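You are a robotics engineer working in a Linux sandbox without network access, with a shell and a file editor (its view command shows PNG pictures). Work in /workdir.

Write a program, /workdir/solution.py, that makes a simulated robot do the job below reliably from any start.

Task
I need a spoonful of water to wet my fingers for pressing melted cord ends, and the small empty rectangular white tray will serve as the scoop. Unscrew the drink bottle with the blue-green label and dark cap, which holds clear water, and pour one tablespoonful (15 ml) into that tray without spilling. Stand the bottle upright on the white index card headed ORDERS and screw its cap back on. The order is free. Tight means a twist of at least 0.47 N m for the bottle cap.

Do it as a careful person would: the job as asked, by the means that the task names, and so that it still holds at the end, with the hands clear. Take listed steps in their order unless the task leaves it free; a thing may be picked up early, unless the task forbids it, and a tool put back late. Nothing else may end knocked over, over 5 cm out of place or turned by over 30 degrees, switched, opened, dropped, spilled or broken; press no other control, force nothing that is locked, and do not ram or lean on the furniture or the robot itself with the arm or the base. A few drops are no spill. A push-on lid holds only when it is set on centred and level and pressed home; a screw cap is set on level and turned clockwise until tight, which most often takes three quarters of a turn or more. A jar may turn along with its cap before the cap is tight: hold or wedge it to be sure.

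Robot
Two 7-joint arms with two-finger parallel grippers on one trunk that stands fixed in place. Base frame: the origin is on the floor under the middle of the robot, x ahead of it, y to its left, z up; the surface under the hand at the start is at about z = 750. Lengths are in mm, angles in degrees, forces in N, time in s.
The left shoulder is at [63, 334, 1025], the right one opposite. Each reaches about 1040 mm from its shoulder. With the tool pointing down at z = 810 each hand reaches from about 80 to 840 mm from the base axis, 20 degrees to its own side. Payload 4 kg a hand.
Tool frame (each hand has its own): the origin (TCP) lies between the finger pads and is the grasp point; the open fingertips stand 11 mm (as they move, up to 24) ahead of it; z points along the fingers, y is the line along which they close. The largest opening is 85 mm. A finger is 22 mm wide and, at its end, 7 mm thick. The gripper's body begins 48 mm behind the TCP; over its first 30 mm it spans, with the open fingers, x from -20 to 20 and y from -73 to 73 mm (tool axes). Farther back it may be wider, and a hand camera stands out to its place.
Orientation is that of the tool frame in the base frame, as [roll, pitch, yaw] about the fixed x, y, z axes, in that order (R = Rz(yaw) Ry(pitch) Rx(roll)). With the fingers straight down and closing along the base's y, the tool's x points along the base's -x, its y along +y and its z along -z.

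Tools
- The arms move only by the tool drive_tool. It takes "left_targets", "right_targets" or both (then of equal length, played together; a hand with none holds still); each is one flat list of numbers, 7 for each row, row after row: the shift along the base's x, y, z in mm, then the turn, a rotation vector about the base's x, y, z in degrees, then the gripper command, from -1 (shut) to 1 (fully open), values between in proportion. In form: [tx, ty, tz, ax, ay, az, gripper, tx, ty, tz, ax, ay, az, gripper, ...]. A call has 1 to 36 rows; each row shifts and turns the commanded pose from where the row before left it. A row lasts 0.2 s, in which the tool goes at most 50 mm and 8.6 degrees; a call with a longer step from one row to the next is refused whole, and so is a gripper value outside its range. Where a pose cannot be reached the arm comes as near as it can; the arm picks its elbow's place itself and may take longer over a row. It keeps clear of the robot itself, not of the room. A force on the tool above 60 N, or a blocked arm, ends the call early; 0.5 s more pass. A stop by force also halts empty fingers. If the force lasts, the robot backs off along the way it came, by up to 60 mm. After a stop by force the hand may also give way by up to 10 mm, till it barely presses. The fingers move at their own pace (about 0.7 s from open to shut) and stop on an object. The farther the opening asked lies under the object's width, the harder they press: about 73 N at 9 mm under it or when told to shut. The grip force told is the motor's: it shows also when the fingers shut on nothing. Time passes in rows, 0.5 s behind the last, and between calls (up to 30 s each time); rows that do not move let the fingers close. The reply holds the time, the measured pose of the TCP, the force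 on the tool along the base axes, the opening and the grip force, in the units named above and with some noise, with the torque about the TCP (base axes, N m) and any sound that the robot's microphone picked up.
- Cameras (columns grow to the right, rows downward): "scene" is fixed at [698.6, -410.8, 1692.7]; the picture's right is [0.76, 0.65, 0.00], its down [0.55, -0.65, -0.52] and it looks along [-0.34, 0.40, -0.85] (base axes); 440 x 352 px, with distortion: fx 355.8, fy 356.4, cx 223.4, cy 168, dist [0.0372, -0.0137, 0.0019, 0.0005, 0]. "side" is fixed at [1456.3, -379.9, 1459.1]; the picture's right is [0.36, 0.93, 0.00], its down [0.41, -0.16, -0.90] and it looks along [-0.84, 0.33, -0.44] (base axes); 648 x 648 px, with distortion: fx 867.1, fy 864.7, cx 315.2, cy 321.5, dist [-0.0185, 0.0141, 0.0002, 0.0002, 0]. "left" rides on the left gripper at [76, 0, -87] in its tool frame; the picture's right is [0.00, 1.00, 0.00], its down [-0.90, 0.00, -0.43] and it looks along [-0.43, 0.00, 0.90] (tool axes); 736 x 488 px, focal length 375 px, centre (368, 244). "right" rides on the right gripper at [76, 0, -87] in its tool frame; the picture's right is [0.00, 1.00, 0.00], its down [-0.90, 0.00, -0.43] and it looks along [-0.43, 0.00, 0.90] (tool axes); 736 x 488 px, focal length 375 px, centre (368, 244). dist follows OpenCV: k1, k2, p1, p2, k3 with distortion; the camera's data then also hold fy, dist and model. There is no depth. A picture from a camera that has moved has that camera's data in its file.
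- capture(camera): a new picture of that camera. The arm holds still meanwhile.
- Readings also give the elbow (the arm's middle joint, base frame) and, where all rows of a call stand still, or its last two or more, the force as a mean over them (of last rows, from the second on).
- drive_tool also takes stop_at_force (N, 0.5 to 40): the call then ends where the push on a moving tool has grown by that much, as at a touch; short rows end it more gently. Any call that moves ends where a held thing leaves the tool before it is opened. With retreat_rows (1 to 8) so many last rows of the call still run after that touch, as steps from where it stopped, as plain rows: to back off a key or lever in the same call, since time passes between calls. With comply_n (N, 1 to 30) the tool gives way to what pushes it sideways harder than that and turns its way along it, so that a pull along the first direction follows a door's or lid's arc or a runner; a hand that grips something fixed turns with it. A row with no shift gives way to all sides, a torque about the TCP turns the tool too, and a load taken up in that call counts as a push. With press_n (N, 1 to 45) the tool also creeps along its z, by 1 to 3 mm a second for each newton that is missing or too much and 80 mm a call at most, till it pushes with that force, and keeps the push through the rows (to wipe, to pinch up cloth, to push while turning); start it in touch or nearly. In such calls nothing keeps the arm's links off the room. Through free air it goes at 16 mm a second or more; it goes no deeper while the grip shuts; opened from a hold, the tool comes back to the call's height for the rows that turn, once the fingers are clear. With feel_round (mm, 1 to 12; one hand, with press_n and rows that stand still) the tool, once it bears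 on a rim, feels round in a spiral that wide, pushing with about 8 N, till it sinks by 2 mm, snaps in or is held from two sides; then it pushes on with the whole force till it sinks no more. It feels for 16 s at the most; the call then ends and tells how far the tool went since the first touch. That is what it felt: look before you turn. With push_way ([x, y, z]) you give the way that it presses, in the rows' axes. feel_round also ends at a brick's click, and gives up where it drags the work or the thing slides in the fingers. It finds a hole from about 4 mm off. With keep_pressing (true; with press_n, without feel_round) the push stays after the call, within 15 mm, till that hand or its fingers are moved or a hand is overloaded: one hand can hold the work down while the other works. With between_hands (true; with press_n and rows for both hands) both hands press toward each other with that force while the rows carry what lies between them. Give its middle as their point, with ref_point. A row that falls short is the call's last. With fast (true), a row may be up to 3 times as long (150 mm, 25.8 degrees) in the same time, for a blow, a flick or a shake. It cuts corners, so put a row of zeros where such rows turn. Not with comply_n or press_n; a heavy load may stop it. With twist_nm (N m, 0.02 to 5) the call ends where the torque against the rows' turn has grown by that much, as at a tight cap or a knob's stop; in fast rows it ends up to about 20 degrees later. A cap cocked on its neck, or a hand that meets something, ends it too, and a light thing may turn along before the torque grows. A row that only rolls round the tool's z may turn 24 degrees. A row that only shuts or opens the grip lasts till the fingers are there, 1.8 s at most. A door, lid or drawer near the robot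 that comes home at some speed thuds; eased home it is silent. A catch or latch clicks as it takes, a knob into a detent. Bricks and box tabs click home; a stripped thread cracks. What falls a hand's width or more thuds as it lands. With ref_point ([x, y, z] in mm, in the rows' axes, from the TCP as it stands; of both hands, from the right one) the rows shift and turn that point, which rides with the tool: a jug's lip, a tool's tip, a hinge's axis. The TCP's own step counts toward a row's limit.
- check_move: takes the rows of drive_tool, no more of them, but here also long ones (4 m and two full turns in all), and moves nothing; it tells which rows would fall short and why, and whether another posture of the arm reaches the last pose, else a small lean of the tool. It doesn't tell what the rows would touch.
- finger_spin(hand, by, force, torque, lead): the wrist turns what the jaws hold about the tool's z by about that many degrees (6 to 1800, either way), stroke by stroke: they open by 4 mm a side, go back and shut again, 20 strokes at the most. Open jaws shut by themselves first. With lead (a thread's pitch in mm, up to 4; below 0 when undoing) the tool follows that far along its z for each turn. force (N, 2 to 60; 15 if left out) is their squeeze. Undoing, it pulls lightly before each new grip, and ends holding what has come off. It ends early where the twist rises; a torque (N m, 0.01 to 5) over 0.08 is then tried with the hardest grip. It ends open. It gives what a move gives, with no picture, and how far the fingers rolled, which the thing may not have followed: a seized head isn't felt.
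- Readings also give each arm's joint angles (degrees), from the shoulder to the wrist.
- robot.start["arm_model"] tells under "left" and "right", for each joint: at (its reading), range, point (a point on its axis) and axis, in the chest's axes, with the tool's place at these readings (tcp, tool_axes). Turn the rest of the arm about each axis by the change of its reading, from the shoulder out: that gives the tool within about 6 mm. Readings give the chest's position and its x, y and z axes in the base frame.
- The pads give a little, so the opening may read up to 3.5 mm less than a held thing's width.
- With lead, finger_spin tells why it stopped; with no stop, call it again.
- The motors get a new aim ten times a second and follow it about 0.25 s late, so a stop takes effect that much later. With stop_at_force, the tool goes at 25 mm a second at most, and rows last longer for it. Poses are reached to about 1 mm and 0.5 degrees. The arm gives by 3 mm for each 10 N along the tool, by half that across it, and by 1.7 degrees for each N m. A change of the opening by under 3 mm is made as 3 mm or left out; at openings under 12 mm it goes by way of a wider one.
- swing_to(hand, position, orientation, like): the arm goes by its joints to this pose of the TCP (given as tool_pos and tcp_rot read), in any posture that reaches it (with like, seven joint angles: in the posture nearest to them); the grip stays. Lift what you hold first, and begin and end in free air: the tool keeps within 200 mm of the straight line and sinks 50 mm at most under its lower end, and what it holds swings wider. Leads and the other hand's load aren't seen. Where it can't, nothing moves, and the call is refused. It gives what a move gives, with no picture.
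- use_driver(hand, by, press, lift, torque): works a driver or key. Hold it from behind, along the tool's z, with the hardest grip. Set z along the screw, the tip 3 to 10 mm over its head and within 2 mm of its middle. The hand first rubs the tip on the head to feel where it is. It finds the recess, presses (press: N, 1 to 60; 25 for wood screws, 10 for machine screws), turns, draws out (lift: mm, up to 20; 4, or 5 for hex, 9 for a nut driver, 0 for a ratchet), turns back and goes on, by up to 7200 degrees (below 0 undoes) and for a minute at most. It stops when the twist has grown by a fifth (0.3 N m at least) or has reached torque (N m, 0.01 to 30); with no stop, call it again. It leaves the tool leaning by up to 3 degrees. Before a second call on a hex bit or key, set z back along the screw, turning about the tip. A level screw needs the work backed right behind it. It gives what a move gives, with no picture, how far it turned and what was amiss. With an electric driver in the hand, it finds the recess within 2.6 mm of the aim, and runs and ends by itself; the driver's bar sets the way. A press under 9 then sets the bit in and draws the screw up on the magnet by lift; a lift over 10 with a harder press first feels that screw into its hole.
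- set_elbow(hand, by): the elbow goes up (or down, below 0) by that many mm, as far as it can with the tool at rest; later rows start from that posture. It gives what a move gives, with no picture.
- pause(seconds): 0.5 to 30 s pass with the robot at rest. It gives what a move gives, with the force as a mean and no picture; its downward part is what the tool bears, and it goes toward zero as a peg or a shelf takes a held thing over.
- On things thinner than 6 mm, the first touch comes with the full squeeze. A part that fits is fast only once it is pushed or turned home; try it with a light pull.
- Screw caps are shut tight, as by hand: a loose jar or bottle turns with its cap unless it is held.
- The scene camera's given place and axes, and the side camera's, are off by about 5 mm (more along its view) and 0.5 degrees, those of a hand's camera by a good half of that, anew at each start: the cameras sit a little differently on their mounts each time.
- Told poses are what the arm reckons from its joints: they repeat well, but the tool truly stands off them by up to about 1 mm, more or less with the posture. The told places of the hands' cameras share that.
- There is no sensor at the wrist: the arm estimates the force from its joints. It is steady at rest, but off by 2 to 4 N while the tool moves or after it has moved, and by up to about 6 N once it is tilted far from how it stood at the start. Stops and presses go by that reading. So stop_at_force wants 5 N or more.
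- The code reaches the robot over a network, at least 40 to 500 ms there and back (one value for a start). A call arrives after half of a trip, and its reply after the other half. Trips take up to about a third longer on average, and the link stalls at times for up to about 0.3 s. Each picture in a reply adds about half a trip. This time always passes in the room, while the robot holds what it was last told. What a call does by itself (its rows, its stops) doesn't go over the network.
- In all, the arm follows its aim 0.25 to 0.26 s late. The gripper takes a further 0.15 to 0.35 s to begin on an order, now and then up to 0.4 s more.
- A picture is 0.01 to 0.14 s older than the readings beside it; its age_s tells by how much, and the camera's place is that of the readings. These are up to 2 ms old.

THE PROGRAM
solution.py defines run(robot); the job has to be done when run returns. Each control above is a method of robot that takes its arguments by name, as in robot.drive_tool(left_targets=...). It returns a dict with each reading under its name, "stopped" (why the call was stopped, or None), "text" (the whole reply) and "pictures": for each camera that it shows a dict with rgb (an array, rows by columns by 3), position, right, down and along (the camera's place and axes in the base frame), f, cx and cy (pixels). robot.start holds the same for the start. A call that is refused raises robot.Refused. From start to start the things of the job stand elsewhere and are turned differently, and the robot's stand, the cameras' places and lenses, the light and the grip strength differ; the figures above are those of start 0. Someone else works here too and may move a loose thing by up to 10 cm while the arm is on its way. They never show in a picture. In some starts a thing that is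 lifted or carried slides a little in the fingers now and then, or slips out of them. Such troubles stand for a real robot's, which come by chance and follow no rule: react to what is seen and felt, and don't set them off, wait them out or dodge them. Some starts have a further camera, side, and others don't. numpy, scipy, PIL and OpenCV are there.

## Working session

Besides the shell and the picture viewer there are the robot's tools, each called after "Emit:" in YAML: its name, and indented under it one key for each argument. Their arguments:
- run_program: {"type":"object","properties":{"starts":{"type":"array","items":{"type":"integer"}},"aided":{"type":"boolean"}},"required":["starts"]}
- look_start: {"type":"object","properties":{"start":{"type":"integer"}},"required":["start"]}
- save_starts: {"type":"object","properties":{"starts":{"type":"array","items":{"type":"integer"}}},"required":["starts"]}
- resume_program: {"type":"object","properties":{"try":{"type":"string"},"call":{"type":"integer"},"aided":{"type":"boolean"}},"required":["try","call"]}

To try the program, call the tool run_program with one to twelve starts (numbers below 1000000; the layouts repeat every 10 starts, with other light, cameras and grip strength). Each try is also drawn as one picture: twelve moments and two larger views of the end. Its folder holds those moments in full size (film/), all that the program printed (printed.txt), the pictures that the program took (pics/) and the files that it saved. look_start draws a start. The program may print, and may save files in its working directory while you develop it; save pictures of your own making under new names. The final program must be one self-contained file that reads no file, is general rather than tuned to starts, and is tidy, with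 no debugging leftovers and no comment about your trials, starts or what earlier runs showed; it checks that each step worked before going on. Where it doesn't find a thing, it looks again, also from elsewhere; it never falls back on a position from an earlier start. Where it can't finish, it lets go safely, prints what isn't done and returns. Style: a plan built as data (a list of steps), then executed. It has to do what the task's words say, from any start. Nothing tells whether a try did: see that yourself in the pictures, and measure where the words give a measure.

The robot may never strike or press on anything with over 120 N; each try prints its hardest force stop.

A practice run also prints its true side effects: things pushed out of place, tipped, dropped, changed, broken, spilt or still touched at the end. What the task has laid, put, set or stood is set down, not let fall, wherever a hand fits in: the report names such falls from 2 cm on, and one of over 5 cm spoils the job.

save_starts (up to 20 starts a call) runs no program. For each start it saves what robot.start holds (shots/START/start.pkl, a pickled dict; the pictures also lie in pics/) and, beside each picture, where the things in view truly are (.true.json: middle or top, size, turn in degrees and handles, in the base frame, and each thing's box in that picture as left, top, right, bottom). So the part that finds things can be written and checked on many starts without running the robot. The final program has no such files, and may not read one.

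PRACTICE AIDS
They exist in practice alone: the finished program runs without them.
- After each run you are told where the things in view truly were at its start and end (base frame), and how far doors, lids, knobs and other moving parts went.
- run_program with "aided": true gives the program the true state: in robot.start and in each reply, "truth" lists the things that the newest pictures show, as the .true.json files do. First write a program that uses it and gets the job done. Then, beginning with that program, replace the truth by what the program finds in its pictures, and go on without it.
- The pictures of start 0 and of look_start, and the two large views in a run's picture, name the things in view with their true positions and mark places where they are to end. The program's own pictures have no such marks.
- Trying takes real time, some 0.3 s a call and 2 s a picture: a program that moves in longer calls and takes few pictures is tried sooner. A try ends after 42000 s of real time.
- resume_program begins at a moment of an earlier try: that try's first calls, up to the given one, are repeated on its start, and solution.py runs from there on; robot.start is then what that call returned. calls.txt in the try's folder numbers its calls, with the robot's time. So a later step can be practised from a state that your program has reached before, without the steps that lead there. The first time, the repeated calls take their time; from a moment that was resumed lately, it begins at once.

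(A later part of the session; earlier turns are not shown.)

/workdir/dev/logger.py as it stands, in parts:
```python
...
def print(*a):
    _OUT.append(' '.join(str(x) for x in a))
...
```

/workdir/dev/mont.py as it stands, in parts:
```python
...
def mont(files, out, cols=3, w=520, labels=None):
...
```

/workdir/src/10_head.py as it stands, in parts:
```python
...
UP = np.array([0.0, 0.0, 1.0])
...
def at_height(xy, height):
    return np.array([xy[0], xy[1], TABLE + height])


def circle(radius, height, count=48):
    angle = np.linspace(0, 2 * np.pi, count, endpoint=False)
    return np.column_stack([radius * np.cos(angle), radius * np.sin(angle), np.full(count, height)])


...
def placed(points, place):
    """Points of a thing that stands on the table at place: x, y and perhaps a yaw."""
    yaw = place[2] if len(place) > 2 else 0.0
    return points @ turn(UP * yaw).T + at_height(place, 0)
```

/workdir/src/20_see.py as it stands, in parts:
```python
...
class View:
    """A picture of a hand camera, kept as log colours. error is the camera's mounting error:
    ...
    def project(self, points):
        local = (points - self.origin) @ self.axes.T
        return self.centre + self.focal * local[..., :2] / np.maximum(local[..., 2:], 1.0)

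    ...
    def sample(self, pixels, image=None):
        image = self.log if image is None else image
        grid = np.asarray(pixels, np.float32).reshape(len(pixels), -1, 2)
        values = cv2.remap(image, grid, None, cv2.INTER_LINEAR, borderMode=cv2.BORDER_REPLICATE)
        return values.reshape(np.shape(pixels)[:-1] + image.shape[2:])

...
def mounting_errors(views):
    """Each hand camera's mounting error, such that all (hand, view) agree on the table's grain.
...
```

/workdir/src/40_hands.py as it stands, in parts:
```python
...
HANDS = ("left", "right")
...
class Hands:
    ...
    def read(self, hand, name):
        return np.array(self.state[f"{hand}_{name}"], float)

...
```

```bash
cd /workdir && cat dev/job_cal.py dev/logger.py dev/showlog.py dev/c.py dev/mont.py
```

```text
HOLD = 56.0
class Puddle:
    def __init__(self, tray, dry):
        self.tray=tray; self.dry=dry
        self.grid=placed(table_grid((-90,-75),(90,75),0.5)-UP*(TABLE-2.5),tray)
        g=table_grid((-90,-75),(90,75),0.5)
        d=np.maximum(abs(g[...,0])-60,abs(g[...,1])-42.5)
        self.floor=d<-6; self.around=d>8
    def area(self, view):
        a,b=[np.log(cv2.GaussianBlur(v.sample(v.project(self.grid),v.rgb),(0,0),2.5)+3) for v in (self.dry,view)]
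        d=b-a; lit=self.around&(a.mean(-1)>np.median(a.mean(-1)[self.around]))
        d-=np.median(d[lit],axis=0)
        wet=((d[...,2]-d[...,0]>0.02)&(d[...,0]<-0.02))|(d.mean(-1)>0.2)
        wet=ndimage.binary_opening(wet&self.floor,np.ones((5,5)))
        return wet.sum()*0.25

class Job:
    def __init__(self, robot):
        self.hands=Hands(robot)
    def survey(self):
        H=self.hands
        views=[(h,View(H.state['pictures'][h])) for h in HANDS]
        for h,y in (('left',270),('right',-130)): H.swing(h,from_above((480,y),400,0)); views.append((h,H.look(h)))
        for h,y,s in (('left',270,1),('right',-130,-1)):
            for p in (from_above((400,y),330,-90*s),from_above((470,y-40*s),420,90*s)):
                H.go(h,p); views.append((h,H.look(h)))
        H.camera_error=mounting_errors(views)
        def agreed(find):
            f=[p for p in (find(v) for _,v in views[:1:-1]) if p is not None]
            print(np.round(f,1).tolist()); return min(f,key=lambda p:sum(np.linalg.norm(p[:2]-o[:2]) for o in f))
        self.bottle,self.tray,self.card=agreed(find_bottle),agreed(find_tray),agreed(find_card)
        self.clutter=find_clutter([v for _,v in views],self.bottle,[(TRAY_BODY,self.tray),(CARD_SHAPE,self.card)])
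    def see_bottle(self):
        H=self.hands
        for k in range(3):
            p=find_bottle(H.look('right'))
            if p is not None:
                moved=np.linalg.norm(p-self.bottle); self.bottle=p; print('bottle',p.round(1)); return moved
            H.go('right',from_above(self.bottle,430,-60+100*k))
        raise Failed('no bottle')
    def hold(self):
        H=self.hands
        H.go('left',from_above((450,420),380,0))
        H.go('right',from_above(self.bottle,310,-60)); self.see_bottle()
        self.az,q=plan_grip(H.arms['left'],self.bottle,self.clutter)
        H.swing('left',side_grip(self.bottle,self.az,STAND_OFF+40,SWING_RISE),q)
        while True:
            H.go('left',side_grip(self.bottle,self.az,STAND_OFF),30); H.trim('left',side_grip(self.bottle,self.az,STAND_OFF))
            if self.see_bottle()<3: break
        mark('level0'); H.look('left')
        H.go('left',side_grip(self.bottle,self.az,55),25); self.see_bottle()
        H.go('left',side_grip(self.bottle,self.az),12); H.trim('left',side_grip(self.bottle,self.az))
        H.grip('left',70); H.grip('left',HOLD); print('grip',HOLD,H.read('left','width'),H.read('left','gripper_force'))
        mark('held'); H.look('left'); self.see_bottle()
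    def unscrew(self):
        H=self.hands
        H.go('right',from_above(self.bottle,250,-60),opening=62); self.see_bottle()
        H.go('right',from_above(self.bottle,211,-60),10); H.trim('right',from_above(self.bottle,211,-60))
        print(H.spin('right',by=-720,force=30,torque=1.5,lead=-3),H.state['text'].split('rolled')[1].split()[1:4]); H.opening['right']=0
        self.off=H.pose('right'); print('off',self.off[0],H.read('right','joint angles'),H.read('right','width'))
        H.shift('right',UP*45,10); mark('capoff'); H.look('right'); H.look('left')
        H.go('right',(at_height(self.bottle,290)+45*H.aim['right'][1][:,0]*-1,H.aim['right'][1])); mark('mouth'); H.look('right')
    def pour(self):
        H=self.hands
        grip=H.pose('left')
        for k in range(3):
            ways=plan_pours(H.arms,H.read('left','joint angles'),grip,at_height(self.bottle,0),self.tray,self.clutter)
            pour,watch,_=ways[0]
            print('toward',pour.toward,'spin',pour.spin,H.call('check_move',left_targets=H.rows('left',pour.approach(92,12)))['text'][:300])
            H.go('right',(at_height(watch[0],290),watch[1])); H.go('right',watch); mark('tray')
            t=find_tray(H.look('right')); print('tray',t)
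            if t is None:
                H.go('right',from_above(self.tray,380,0)); t=find_tray(H.look('right'))
            moved=np.linalg.norm(t[:2]-self.tray[:2]); self.tray=t
            if moved<8: break
            H.go('right',(at_height(watch[0],290),watch[1]))
        pour=Pour(grip,at_height(self.bottle,0),self.tray,pour.toward,pour.spin)
        H.go('left',pour.pose(0,0),10)
        rest=83.0
        print(H.follow('left',pour.approach(rest,35)+[pour.pose(rest)]))
        def tilt():
            return np.degrees(np.arccos((H.pose('left')[1]@grip[1].T)[2,2]))
        mark('dry %.1f'%rest); pud=Puddle(self.tray,H.look('right')); H.look('left')
        peak,area=START,0
        for k in range(22):
            new=rest if area>150 else peak-2.5
            path=[rest+(peak-rest)*s for s in smooth(4)]+[peak]*DWELL+[peak+(new-peak)*s for s in smooth(4)]+[new]*2
            H.follow('left',[pour.pose(a) for a in path]); rest=new
            mark('sip %.2f'%peak); v=H.look('right'); H.look('left'); a=pud.area(v)
            print('t',H.state['t'],'peak',peak,'rest',rest,'is %.2f'%tilt(),'area',a)
            if a<150: pud.dry=v; peak+=0.6
            elif a-area<700: peak+=0.3
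            area=a
            if a>GOAL or peak>95: break
        H.follow('left',[pour.pose(rest)]*5); mark('settled'); print(pud.area(H.look('right')))
        H.follow('left',pour.approach(rest,30)[::-1]+[pour.pose(0,0)])
        mark('wet'); H.look('right'); H.look('left')
        H.go('left',(grip[0]+UP*8,grip[1]),10); print('met',H.lower('left',9),H.pose('left')[0]-grip[0])
        H.grip('left',OPEN); H.go('left',side_grip(self.bottle,self.az,STAND_OFF),20); H.trim('left',side_grip(self.bottle,self.az,STAND_OFF))
        mark('level1'); H.look('left')
        H.go('left',side_grip(self.bottle,self.az),15); H.trim('left',side_grip(self.bottle,self.az))
        H.grip('left',70); H.grip('left',HOLD); mark('held1'); H.look('left')
    def screw(self):
        H=self.hands
        H.go('right',(at_height(H.aim['right'][0],290),H.aim['right'][1]))
        R=tool_axes(azimuth_of(self.off[1][:,0])-15,90)
        H.go('right',(at_height(self.bottle,290)-45*R[:,0],R)); mark('mouth1'); H.look('right')
        p=(at_height(self.off[0],232),R); H.go('right',p,15); H.trim('right',p); mark('over'); H.look('right')
        print('met',H.lower('right',22),H.pose('right')[0],H.read('right','wrist_force'))
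        print(H.spin('right',by=720,force=30,torque=0.65,lead=3),H.state['text'].split('chest axes')[1][55:],H.pose('right')[0]); H.opening['right']=62
        H.grip('right',62); H.shift('right',UP*100,20); mark('capped'); self.see_bottle()
        H.grip('left',OPEN); H.go('left',side_grip(self.bottle,self.az,STAND_OFF),20); mark('level2'); H.look('left')
        H.go('right',from_above((420,-330),380,0))
    def to_card(self):
        H=self.hands
        H.go('left',side_grip(self.bottle,self.az,STAND_OFF+20,SWING_RISE))
        H.swing('left',from_above(self.card,380,0)); c=find_card(H.look('left')); print('card',c); self.card=self.card if c is None else c
        H.go('left',from_above(self.bottle,300,0),opening=62); b=find_bottle(H.look('left')); print(b); self.bottle=self.bottle if b is None else b
        H.go('left',from_above(self.bottle,211,0),15); H.grip('left',35); print(H.read('left','width'),H.read('left','gripper_force'))
        H.shift('left',UP*26,10); mark('lifted'); H.look('left')
        H.go('left',from_above(self.card,237,0),25); H.look('left'); H.shift('left',-UP*16,8); print('met',H.lower('left',11),H.pose('left')[0])
        H.grip('left',70); H.shift('left',UP*120,20); print(find_bottle(H.look('left')))

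def run(robot):
    global HOLD,START,DWELL,GOAL
    rng=np.random.default_rng(int(abs(robot.start['left_tool_pos'][0])*10))
    HOLD=float(rng.choice([57,53,48])); START=87.0; DWELL=int(rng.choice([2,4])); GOAL=float(rng.choice([4000,5500,7000]))
    print('HOLD',HOLD,'DWELL',DWELL,'GOAL',GOAL)
    j=Job(robot)
    for f in (j.survey,j.hold,j.unscrew,j.pour,j.screw,j.to_card): f()

import pickle as _pk, builtins as _bi, traceback as _tb
_LOG=[]; _TAG=['']; _OUT=[]
def mark(t): _TAG[0]=t
def print(*a):
    _OUT.append(' '.join(str(x) for x in a))
class _Proxy:
    def __init__(s,r): s._r=r; s.start=r.start; s.Refused=r.Refused; s.n=0; s.last=r.start; s.calls=[]
    def __getattr__(s,name):
        f=getattr(s._r,name)
        def g(**k):
            s.n+=1
            out=f(**k)
            if 'left_tool_pos' in out: s.last=out
            s.calls.append((s.n,name,k,{a:b for a,b in out.items() if a!='pictures'}))
            if name=='capture':
                c=k['camera']; p=dict(out['pictures'][c]); p.update(tag=_TAG[0],n=s.n,cam=c,read={a:b for a,b in s.last.items() if a not in('pictures','text','arm_model')}); _LOG.append(p)
            return out
        return g
_run=run
def run(robot):
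    p=_Proxy(robot)
    for c in ('left','right'):
        if c in robot.start['pictures']:
            q=dict(robot.start['pictures'][c]); q.update(tag='start',n=0,cam=c,read={a:b for a,b in robot.start.items() if a not in('pictures','text')}); _LOG.append(q)
    try: _run(p)
    except Exception: print(_tb.format_exc()[-900:]); _bi.print('EXC',_tb.format_exc()[-200:])
    finally:
        _pk.dump(_LOG,open('log.pkl','wb')); _pk.dump(p.calls,open('calls.pkl','wb')); open('out.txt','w').write('\n'.join(_OUT)+'\n')
import sys,pickle,cv2,glob
sys.path.insert(0,'/workdir/dev')
from mont import mont
run=glob.glob('/workdir/runs/%s*'%sys.argv[1])[0]
L=pickle.load(open(run+'/log.pkl','rb'))
cols,w=int(sys.argv[2]),int(sys.argv[3])
sel=eval('L[%s]'%sys.argv[4]) if len(sys.argv)>4 else L
if len(sys.argv)>5: sel=[p for p in sel if p['cam']==sys.argv[5]]
mont([p['rgb'][:,:,::-1].copy() for p in sel],'/workdir/tmp/m.png',cols,w,['%d %s %s'%(p['n'],p['cam'],p['tag']) for p in sel])
import sys,pickle,cv2,glob
sys.path.insert(0,'/workdir/dev')
from mont import mont
run=glob.glob('/workdir/runs/%s*'%sys.argv[1])[0]
L=pickle.load(open(run+'/log.pkl','rb'))
cam=sys.argv[2]; x0,y0,x1,y1=map(int,sys.argv[3].split(',')); cols,w=int(sys.argv[4]),int(sys.argv[5])
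sel=[p for p in L if p['cam']==cam]
if len(sys.argv)>6: sel=eval('sel[%s]'%sys.argv[6])
mont([p['rgb'][y0:y1,x0:x1,::-1].copy() for p in sel],'/workdir/tmp/m.png',cols,w,['%d %s'%(p['n'],p['tag']) for p in sel])
import sys, cv2, numpy as np
def mont(files, out, cols=3, w=520, labels=None):
    ims=[]
    for i,f in enumerate(files):
        im=cv2.imread(f) if isinstance(f,str) else f
        im=cv2.resize(im,(w,int(im.shape[0]*w/im.shape[1])),interpolation=cv2.INTER_AREA if im.shape[1]>w else cv2.INTER_CUBIC)
        lab=labels[i] if labels else (f[-28:] if isinstance(f,str) else str(i))
        cv2.putText(im,str(lab),(4,14),0,0.45,(0,255,255),1)
        ims.append(im)
    h=max(i.shape[0] for i in ims)
    rows=(len(ims)+cols-1)//cols
    M=np.zeros((rows*h,cols*w,3),np.uint8)
    for i,im in enumerate(ims): M[(i//cols)*h:(i//cols)*h+im.shape[0],(i%cols)*w:(i%cols+1)*w]=im
    cv2.imwrite(out,M)
if __name__=='__main__':
    mont(sys.argv[4:],sys.argv[1],int(sys.argv[2]),int(sys.argv[3]))
```

```bash
cd /workdir && cat runs/007_start31/out.txt && python3 - <<'E'
import pickle
L=pickle.load(open('runs/007_start31/log.pkl','rb'))
print([(i,p['n'],p['cam'][0],p['tag']) for i,p in enumerate(L)])
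print(L[10]['read'].keys())
print(L[10]['read'].get('truth'))
E
python3 dev/showlog.py 007_start31 4 480 8: right
```

```text
HOLD 48.0 DWELL 2 GOAL 5500.0
[[521.4, 48.1], [520.8, 51.0], [520.8, 48.9], [520.5, 49.4]]
[[332.8, -117.7, 159.3], [332.2, -115.6, 159.3], [332.7, -119.1, 159.3], [332.1, -115.9, 159.1], [331.5, -118.1, 159.0]]
[[451.7, 342.1, 64.7], [452.1, 342.3, 64.8]]
bottle [521.3  49.1]
bottle [521.2  49.1]
bottle [521.1  49.4]
grip 48.0 63.6 64.1
bottle [521.5  48.1]
bottle [520.1  48.8]
it has come off its thread and is still held ['-280.0', 'strokes:', '2']
off [522.9  48.  969. ] [ 20.7  51.1 -48.9  54.8  35.9  87.1 161. ] 40.4
toward -180 spin -55.1979341421964 left hand would fall short: row 9, 10, 11 (row 9: the arm would meet the other arm; short by 26.0 mm and 13.0 degrees; another posture of the arm reaches the last pose)
tray None
None
0.0
met False [-0.1  0.3 -0.1]
met True [523.3  48.3 963.8] [0.1 0.3 1.1]
the twist at the wrist rose to the torque asked for ingers rolled: 579.0
strokes: 5
stopped: the twist at the wrist rose to the torque asked for [520.   45.6 962.8]
bottle [521.6  47.6]
card [452.52132803 342.3300335   64.71590826]
[519.2621868   46.90453377]
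40.4 39.3
met True [452.2 342.1 963. ]
[451.39934171 341.79336037]
[(0, 0, 'l', 'start'), (1, 0, 'r', 'start'), (2, 3, 'l', ''), (3, 6, 'r', ''), (4, 8, 'l', ''), (5, 11, 'l', ''), (6, 13, 'r', ''), (7, 16, 'r', ''), (8, 19, 'r', ''), (9, 23, 'r', ''), (10, 24, 'l', 'level0'), (11, 26, 'r', 'level0'), (12, 33, 'l', 'held'), (13, 34, 'r', 'held'), (14, 36, 'r', 'held'), (15, 43, 'r', 'capoff'), (16, 44, 'l', 'capoff'), (17, 46, 'r', 'mouth'), (18, 51, 'r', 'tray'), (19, 53, 'r', 'tray'), (20, 56, 'r', 'dry 12.0'), (21, 57, 'l', 'dry 12.0'), (22, 58, 'r', 'settled'), (23, 60, 'r', 'wet'), (24, 61, 'l', 'wet'), (25, 67, 'l', 'level1'), (26, 74, 'l', 'held1'), (27, 78, 'r', 'mouth1'), (28, 81, 'r', 'over'), (29, 86, 'r', 'capped'), (30, 89, 'l', 'level2'), (31, 94, 'l', 'level2'), (32, 96, 'l', 'level2'), (33, 100, 'l', 'lifted'), (34, 102, 'l', 'lifted'), (35, 107, 'l', 'lifted')]
dict_keys(['stopped', 't', 'left_tool_pos', 'left_tcp_rot', 'left_wrist_force', 'left_moment', 'left_width', 'left_gripper_force', 'left_joint angles', 'left_elbow', 'right_tool_pos', 'right_tcp_rot', 'right_wrist_force', 'right_moment', 'right_width', 'right_gripper_force', 'right_joint angles', 'right_elbow', "left joints allow a turn about the tool's z of", 'chest position', 'chest axes', 'truth'])
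[{'name': 'sports drink bottle', 'centre': [520.0, 50.0, 852.0], 'size': [74.0, 74.0, 204.0], 'yaw': -57.0, 'tilt': 0, 'foot_top_z': [750.0, 954.0]}, {'name': 'bead tray', 'centre': [332.0, -115.0, 759.0], 'size': [120.0, 85.0, 18.0], 'yaw': 159.0, 'tilt': 0, 'foot_top_z': [750.0, 768.0]}, {'name': 'index card', 'centre': [452.0, 343.0, 751.0], 'size': [127.0, 76.0, 2.0], 'yaw': -115.0, 'tilt': 0, 'foot_top_z': [750.0, 752.0]}, {'name': 'bottle cap', 'centre': [520.0, 50.0, 950.0], 'size': [41.0, 41.0, 15.0], 'yaw': -57.0, 'tilt': 0, 'foot_top_z': [942.0, 957.0]}, {'name': 'pepper dial', 'centre': [676.0, 136.0, 830.0], 'handles': [[677.0, 135.0, 833.0]], 'moves': 'turns', 'axis': [0.0, 0.0, 1.0], 'pivot': [677.0, 135.0, 830.0], 'now': 90.0, 'shut_open': [0.0, 90.0]}, {'name': 'shaker lid', 'centre': [677.0, 135.0, 831.0], 'size': [44.0, 44.0, 6.0], 'yaw': -52.0, 'tilt': 0, 'foot_top_z': [828.0, 834.0]}, {'name': 'pepper shaker', 'centre': [677.0, 135.0, 791.0], 'size': [42.0, 42.0, 82.0], 'yaw': -52.0, 'tilt': 0, 'foot_top_z': [750.0, 831.0]}, {'name': 'paracord', 'centre': [630.0, 53.0, 753.0], 'corners': [[705.0, 400.0, 752.0], [705.0, 400.0, 752.0], [632.0, -249.0, 752.0], [632.0, -249.0, 752.0]], 'top_z': 763.0}, {'name': 'shaker lid', 'centre': [706.0, 98.0, 831.0], 'size': [44.0, 44.0, 6.0], 'yaw': -70.0, 'tilt': 0, 'foot_top_z': [828.0, 834.0]}, {'name': 'salt dial', 'centre': [707.0, 98.0, 830.0], 'handles': [[706.0, 98.0, 833.0]], 'moves': 'turns', 'axis': [0.0, 0.0, 1.0], 'pivot': [706.0, 98.0, 830.0], 'now': 0.0, 'shut_open': [0.0, 90.0]}, {'name': 'salt shaker', 'centre': [706.0, 98.0, 791.0], 'size': [42.0, 42.0, 82.0], 'yaw': -70.0, 'tilt': 0, 'foot_top_z': [750.0, 831.0]}, {'name': 'paracord offcut', 'centre': [566.0, 426.0, 752.0], 'corners': [[585.0, 560.0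, 752.0], [585.0, 560.0, 752.0], [555.0, 290.0, 752.0], [555.0, 290.0, 752.0]], 'top_z': 752.0}, {'name': 'left sunglasses arm', 'centre': [746.0, -74.0, 773.0], 'handles': [[718.0, -80.0, 772.0]], 'moves': 'turns', 'axis': [0.0, 0.0, 1.0], 'pivot': [793.0, -63.0, 778.0], 'now': -0.0, 'shut_open': [0.0, 82.0]}, {'name': 'glue cap', 'centre': [860.0, 276.0, 773.0], 'size': [17.0, 17.0, 16.0], 'yaw': -12.0, 'tilt': 82, 'foot_top_z': [764.0, 783.0]}, {'name': 'empty blister pack', 'centre': [883.0, 123.0, 766.0], 'size': [116.0, 238.0, 32.0], 'yaw': 159.0, 'tilt': 0, 'foot_top_z': [750.0, 782.0]}, {'name': 'glue tube', 'centre': [876.0, 351.0, 762.0], 'size': [54.0, 35.0, 156.0], 'yaw': -12.0, 'tilt': 82, 'foot_top_z': [734.0, 791.0]}]
```

View /workdir/tmp/m.png

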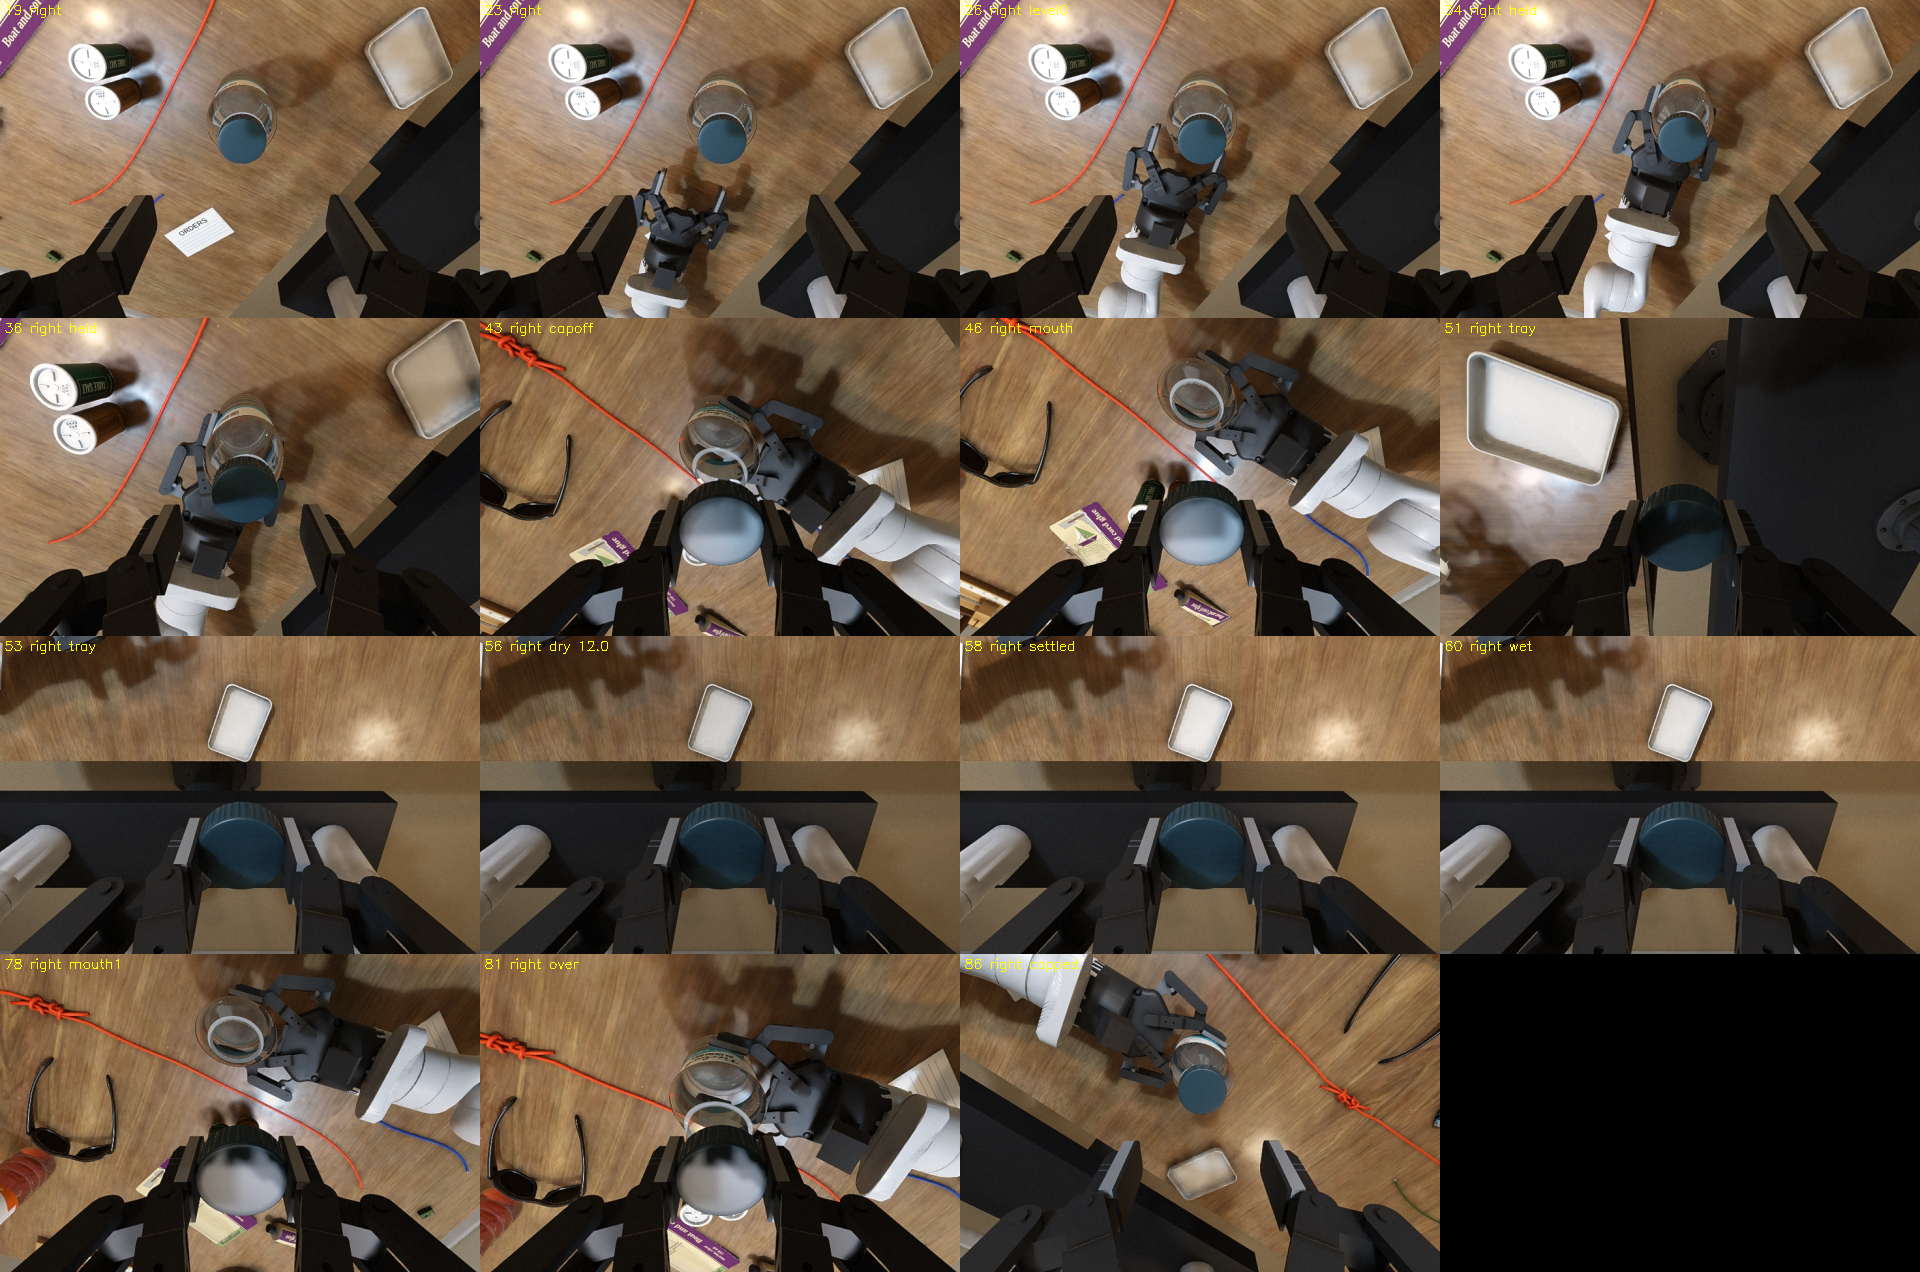

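```bash
cd /workdir && cat runs/007_start38/out.txt | tail -12 && python3 - <<'E'
import pickle,sys
sys.path.insert(0,'dev')
from mont import mont
ims=[];lab=[]
for r in ('31','38'):
    L=pickle.load(open('runs/007_start%s/log.pkl'%r,'rb'))
    S=[p for p in L if p['cam']=='right' and p['tag'].split(' ')[0] in('capoff','mouth','tray','wet','mouth1','over')]
    S=[S[0],S[1],S[2],S[-3],S[-2],S[-1]]
    for p in S: ims.append(p['rgb'][190:430,268:468,::-1].copy()); lab.append('%s %d %s'%(r,p['n'],p['tag']))
mont(ims,'tmp/m.png',6,320,lab)
E
```

```text
    try: _run(p)
         ~~~~^^^
  File "solution.py", line 789, in run
    for f in (j.survey,j.hold,j.unscrew,j.pour,j.screw,j.to_card): f()
                                                                   ~^^
  File "solution.py", line 770, in screw
    H.grip('right',62); H.shift('right',UP*100,20); mark('capped'); self.see_bottle()
                                                                    ~~~~~~~~~~~~~~~^^
  File "solution.py", line 699, in see_bottle
    raise Failed('no bottle')
<run_path>.Failed: no bottle
```

View /workdir/tmp/m.png

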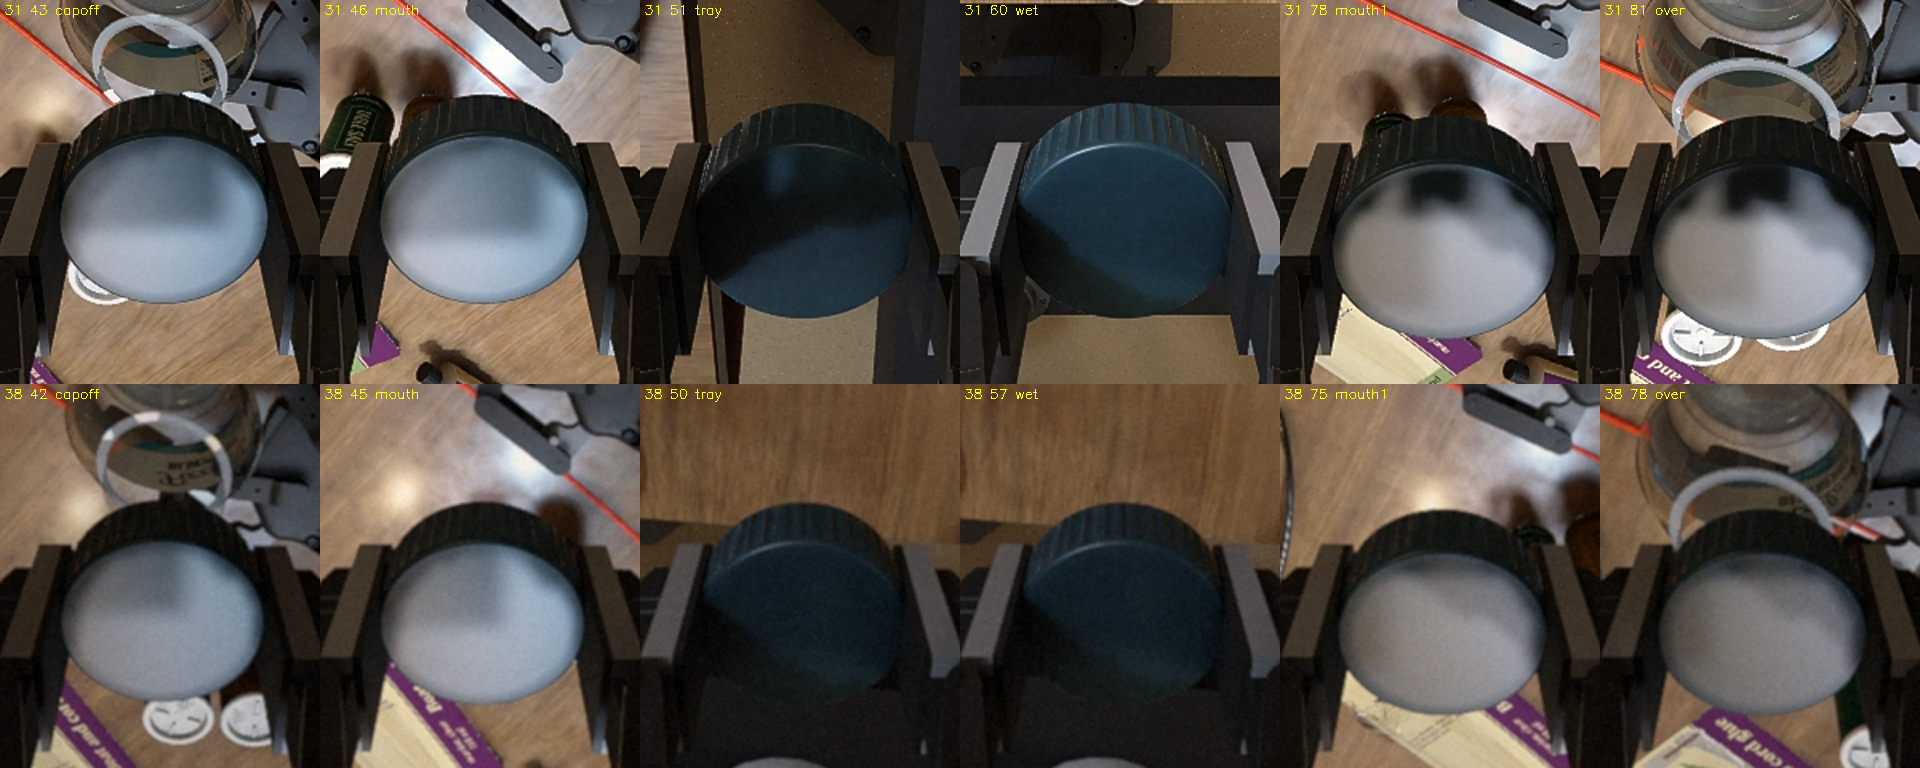

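```bash
cd /workdir && python3 - <<'E'
import pickle,sys,numpy as np
from scipy.spatial.transform import Rotation as R
for r in ('31','38'):
    C=pickle.load(open('runs/007_start%s/calls.pkl'%r,'rb'))
    last=None;ln=None
    for n,name,k,o in C:
        if 'left_tool_pos' in o: last=o
        if n<36 or n>90: continue
        T={t['name']:t for t in o.get('truth',[])}
        c=T.get('bottle cap'); b=T.get('sports drink bottle')
        s=''
        if c and name=='capture':
            Rr=R.from_euler('xyz',last['right_tcp_rot'],True).as_matrix()
            s='cap %s tilt %s'%(np.round(Rr.T@(np.array(c['centre'])-last['right_tool_pos']),1),c['tilt'])
            s+=' bottle %s %s'%(b['centre'],b['tilt']) if b else ''
        if name=='capture' or 'right_targets' in k or name=='finger_spin': print(r,n,name[:5],round(last['t']),np.round(last['right_tool_pos']).astype(int),round(last['right_tcp_rot'][2]),last['right_width'],last['right_gripper_force'],s)
E
```

```text
31 36 captu 94 [ 523   48 1000] -60 62.4 0.1 cap [-1.7  2.4 50.2] tilt 0 bottle [520.0, 48.0, 852.0] 0
31 37 drive 97 [521  48 961] -60 62.4 0.1 
31 38 drive 98 [521  49 962] -60 62.4 0.0 
31 39 drive 99 [519  49 961] -60 62.4 0.1 
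31 40 drive 101 [520  49 961] -60 62.4 0.0 
31 41 finge 113 [523  48 969] -140 40.4 67.3 
31 42 drive 116 [ 523   48 1014] -140 40.4 67.6 
31 43 captu 116 [ 523   48 1014] -140 40.4 67.6 cap [ 1.5  1.3 11.4] tilt 0 bottle [521.0, 47.0, 852.0] 0
31 44 captu 116 [ 523   48 1014] -140 40.4 67.6 cap [ 1.5  1.3 11.4] tilt 0 bottle [521.0, 47.0, 852.0] 0
31 45 drive 118 [ 555   78 1040] -140 40.4 67.6 
31 46 captu 118 [ 555   78 1040] -140 40.4 67.6 cap [ 1.7  0.7 11.8] tilt 0 bottle [521.0, 47.0, 852.0] 0
31 48 drive 126 [ 342  -28 1040] 26 40.4 67.6 
31 49 drive 133 [ 213  -92 1040] -90 40.4 68.1 
31 50 drive 135 [213 -92 888] -90 40.4 68.0 
31 51 captu 135 [213 -92 888] -90 40.4 68.0 cap [0.6 0.3 7.5] tilt 0 bottle [521.0, 46.0, 852.0] 0
31 52 drive 140 [ 333 -119 1130] 0 40.4 67.5 
31 53 captu 140 [ 333 -119 1130] 0 40.4 67.5 cap [ 1.9 -1.   7.1] tilt 0 bottle [521.0, 46.0, 852.0] 0
31 56 captu 143 [ 333 -119 1130] 0 40.4 67.7 cap [ 2.  -1.   7.1] tilt 0 bottle [521.0, 47.0, 881.0] 0
31 57 captu 143 [ 333 -119 1130] 0 40.4 67.7 cap [ 2.  -1.   7.1] tilt 0 bottle [521.0, 47.0, 881.0] 0
31 58 captu 143 [ 333 -119 1130] 0 40.4 67.7 cap [ 2.  -1.   7.1] tilt 0 bottle [521.0, 47.0, 882.0] 0
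31 60 captu 144 [ 333 -119 1130] 0 40.4 67.6 cap [ 2.  -1.   7.1] tilt 0 bottle [521.0, 47.0, 882.0] 0
31 61 captu 144 [ 333 -119 1130] 0 40.4 67.6 cap [ 2.  -1.   7.1] tilt 0 bottle [521.0, 47.0, 882.0] 0
31 67 captu 155 [ 333 -119 1130] 0 40.4 67.7 cap [ 2.  -1.   7.1] tilt 0 bottle [521.0, 47.0, 852.0] 0
31 74 captu 166 [ 333 -119 1130] 0 40.4 68.2 cap [ 2.  -1.   7.1] tilt 0 bottle [520.0, 46.0, 852.0] 0
31 75 drive 168 [ 333 -119 1040] 0 40.4 67.8 
31 76 drive 176 [ 553   60 1040] -162 40.4 67.5 
31 77 drive 178 [ 561   67 1040] -155 40.4 67.5 
31 78 captu 178 [ 561   67 1040] -155 40.4 67.5 cap [2.5 1.  2.6] tilt 0 bottle [520.0, 46.0, 852.0] 0
31 79 drive 180 [523  47 982] -155 40.4 67.5 
31 80 drive 182 [523  48 982] -155 40.4 67.9 
31 81 captu 182 [523  48 982] -155 40.4 67.9 cap [1.6 1.2 1.8] tilt 0 bottle [520.0, 46.0, 852.0] 0
31 82 drive 185 [523  48 964] -155 40.4 67.8 
31 83 finge 233 [520  46 963] 41 59.5 0.1 
31 84 drive 234 [520  46 963] 41 62.4 0.1 
31 85 drive 237 [ 520   46 1062] 40 62.4 0.0 
31 86 captu 237 [ 520   46 1062] 40 62.4 0.0 cap [2.200e+00 1.000e-01 1.124e+02] tilt 0 bottle [520.0, 48.0, 852.0] 0
31 89 captu 242 [ 520   46 1062] 40 62.4 0.2 cap [  0.8  -1.2 112.3] tilt 0 bottle [519.0, 48.0, 852.0] 0
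31 90 drive 246 [ 420 -330 1130] 0 62.4 0.2 
38 36 drive 101 [545 -50 962] -60 62.4 0.1 
38 37 drive 102 [545 -49 962] -60 62.4 0.0 
38 38 drive 103 [544 -50 961] -60 62.4 0.0 
38 39 drive 104 [544 -49 961] -60 62.4 0.1 
38 40 finge 117 [545 -50 969] -140 40.9 59.3 
38 41 drive 119 [ 545  -50 1014] -140 40.9 60.1 
38 42 captu 119 [ 545  -50 1014] -140 40.9 60.1 cap [ 2.  -0.6 11.5] tilt 0 bottle [902.0, -189.0, 852.0] 0
38 43 captu 119 [ 545  -50 1014] -140 40.9 60.1 cap [ 2.  -0.6 11.5] tilt 0 bottle [902.0, -189.0, 852.0] 0
38 44 drive 121 [ 579  -20 1040] -140 40.9 59.9 
38 45 captu 121 [ 579  -20 1040] -140 40.9 59.9 cap [ 2.5 -0.3 10.8] tilt 0 bottle [544.0, -51.0, 852.0] 0
38 47 drive 130 [ 335 -300 1041] 19 40.9 59.6 
38 48 drive 132 [ 319 -319 1040] 5 40.9 59.6 
38 49 drive 134 [ 318 -319  889] 5 40.3 60.4 
38 50 captu 134 [ 318 -319  889] 5 40.3 60.4 cap [ 1.5  0.1 10.9] tilt 0 bottle [544.0, -51.0, 852.0] 0
38 53 captu 137 [ 319 -319  889] 5 40.3 59.9 cap [ 1.4 -0.  11. ] tilt 0 bottle [543.0, -50.0, 881.0] 1
38 54 captu 137 [ 319 -319  889] 5 40.3 59.9 cap [ 1.4 -0.  11. ] tilt 0 bottle [543.0, -50.0, 881.0] 1
38 55 captu 137 [ 319 -319  889] 5 40.3 59.9 cap [ 1.4 -0.  11. ] tilt 0 bottle [543.0, -50.0, 881.0] 1
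38 57 captu 138 [ 319 -319  889] 5 40.3 60.2 cap [ 1.4 -0.  11. ] tilt 0 bottle [543.0, -50.0, 881.0] 1
38 58 captu 138 [ 319 -319  889] 5 40.3 60.2 cap [ 1.4 -0.  11. ] tilt 0 bottle [543.0, -50.0, 881.0] 1
38 65 captu 150 [ 319 -319  889] 5 40.3 60.0 cap [ 1.4 -0.  11. ] tilt 0 bottle [543.0, -51.0, 852.0] 0
38 72 captu 162 [ 318 -319  889] 5 40.3 59.8 cap [ 1.5 -0.  10. ] tilt 0 bottle [546.0, -53.0, 852.0] 0
38 73 drive 164 [ 319 -320 1041] 5 40.3 60.2 
38 74 drive 172 [ 586  -30 1040] -155 40.3 59.8 
38 75 captu 172 [ 586  -30 1040] -155 40.3 59.8 cap [1.8 0.2 8.5] tilt 0 bottle [546.0, -53.0, 852.0] 0
38 76 drive 174 [546 -51 983] -155 40.3 59.3 
38 77 drive 175 [545 -50 982] -155 40.3 59.8 
38 78 captu 175 [545 -50 982] -155 40.3 59.8 cap [ 1.4 -0.2  8.6] tilt 0 bottle [546.0, -53.0, 852.0] 0
38 79 drive 178 [546 -50 970] -155 40.3 59.3 
38 80 finge 243 [548 -46 979] 97 0.0 47.7 
38 81 drive 245 [548 -46 979] 97 61.9 0.0 
38 82 drive 248 [ 548  -46 1079] 97 61.9 0.0 
38 83 captu 248 [ 548  -46 1079] 97 61.9 0.0 
38 84 drive 256 [ 542  -50 1178] -60 61.9 0.1 
38 85 captu 256 [ 542  -50 1178] -60 61.9 0.1 
38 86 drive 261 [ 542  -50 1179] 40 61.9 0.0 
38 87 captu 261 [ 542  -50 1179] 40 61.9 0.0 
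38 88 drive 266 [ 543  -50 1179] 140 61.9 0.1 
```

```bash
cd /workdir
cat > dev/load.py <<'E'
import pickle,glob,sys,numpy as np
sys.path.insert(0,'/workdir/dev')
from mont import mont
for f in sorted(glob.glob('/workdir/src/[1-4]*.py')): exec(compile(open(f).read(),f,'exec'))
import os
def load(run):
    d=glob.glob('/workdir/runs/%s'%run)[0]
    L=pickle.load(open(d+'/log.pkl','rb'))
    f=d+'/err.pkl'
    if os.path.exists(f): E=pickle.load(open(f,'rb'))
    else:
        E=mounting_errors([(p['cam'],View(p)) for p in L[:8]]); pickle.dump(E,open(f,'wb'))
    for p in L:
        p['v']=View(p,E[p['cam']])
        p['pose']={h:(np.array(p['read'][h+'_tool_pos']),Rotation.from_euler('xyz',p['read'][h+'_tcp_rot'],True).as_matrix()) for h in HANDS}
    try:
        C={n:o for n,_,_,o in pickle.load(open(d+'/calls.pkl','rb'))}
        for p in L:
            T={}
            for t in C.get(p['n'],p['read']).get('truth',[]):
                if 'centre' in t and t['centre'][0]<800: T.setdefault(t['name'],t)
            p['T']=T
    except Exception as e: print(e)
    return L
def draw(v,pts,im,s=1,col=(0,0,255),org=(0,0)):
    for q in v.project(pts): cv2.circle(im,tuple(np.round(((q-org+0.5)*s-0.5)*8).astype(int)),6,col,-1,cv2.LINE_AA,3)
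E
python3 - <<'E'
exec(open('/workdir/dev/load.py').read())
ims=[];lab=[]
for r in ('007_start31','007_start38'):
    for p in load(r):
        if p['cam']=='right' and p['tag'] in('capoff','mouth','mouth1','over'):
            b=p['T'].get('sports drink bottle',b if 'b' in dir() else None); v=p['v']
            xy=b['centre'][:2] if r[-2:]=='31' or p['n']>44 else (544,-51)
            c=v.project(at_height(xy,200)); org=np.clip(np.round(c-80).astype(int),0,None)
            im=cv2.resize(p['rgb'][org[1]:org[1]+160,org[0]:org[0]+160,::-1].copy(),None,fx=3,fy=3,interpolation=cv2.INTER_CUBIC)
            draw(v,placed(circle(17,204,16),xy),im,3,(0,0,255),org); draw(v,placed(circle(21,190,16),xy),im,3,(0,255,0),org)
            ims.append(im); lab.append(r[-2:]+p['tag'])
mont(ims,'tmp/m.png',4,480,lab)
E
```

```text
(no output)
```

View /workdir/tmp/m.png

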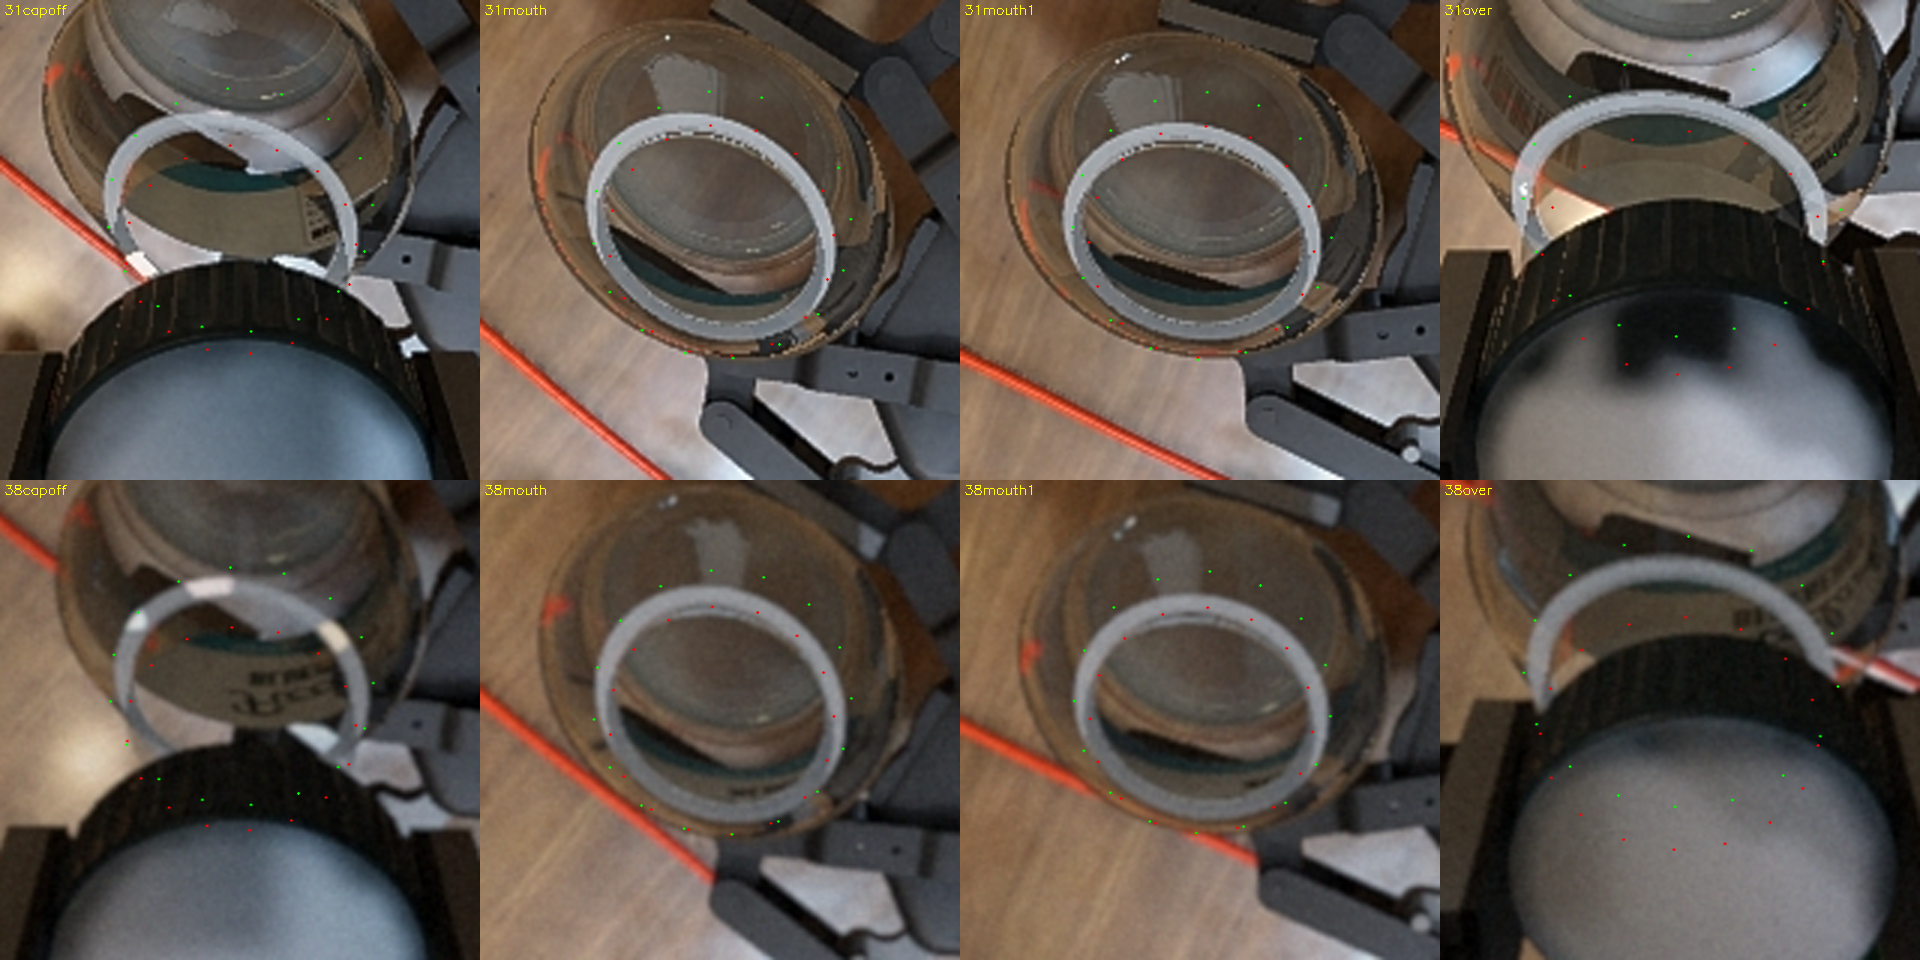

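```bash
cd /workdir && python3 - <<'E'
exec(open('/workdir/dev/load.py').read())
def score(v,x,y,z,r,upper):
    a=[v.project(placed(circle(r+d,z,72),(x,y))) for d in (-2.6,-0.6,0,0.6,2.6)]
    s=[v.sample(q)[:,2] for q in a]
    m=(s[1]+s[2]+s[3])/3
    k=np.tanh((m-s[0])/0.3)+np.tanh((m-s[4])/0.3)
    if upper: k=k[a[2][:,1]<np.percentile(a[2][:,1],50)]
    return k.mean()
for r,xy in (('007_start31',(521,47)),('007_start38',(544.5,-51.5))):
    L={p['tag']:p for p in load(r) if p['cam']=='right'}
    for a,b in (('capoff','mouth'),('over','mouth1')):
        f=lambda q:-(score(L[a]['v'],*q,1)+score(L[b]['v'],*q,0))
        best=min((optimize.minimize(f,[*xy,z,18.5],method='Nelder-Mead',options=dict(initial_simplex=np.array([*xy,z,18.5])+np.vstack([np.zeros(4),np.eye(4)*1.5]))) for z in (188,192,196,200,204)),key=lambda o:o.fun)
        print(r,a,best.x.round(1),round(best.fun,2),L[b]['T']['sports drink bottle']['centre'])
E
```

```text
007_start31 capoff [524.6  46.2 192.7  19. ] -2.64 [521.0, 47.0, 852.0]
007_start31 over [523.6  45.1 193.1  19.2] -2.92 [520.0, 46.0, 852.0]
007_start38 capoff [544.5 -51.6 189.4  17.9] -2.81 [544.0, -51.0, 852.0]
007_start38 over [545.8 -53.6 192.   17.8] -2.71 [546.0, -53.0, 852.0]
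```

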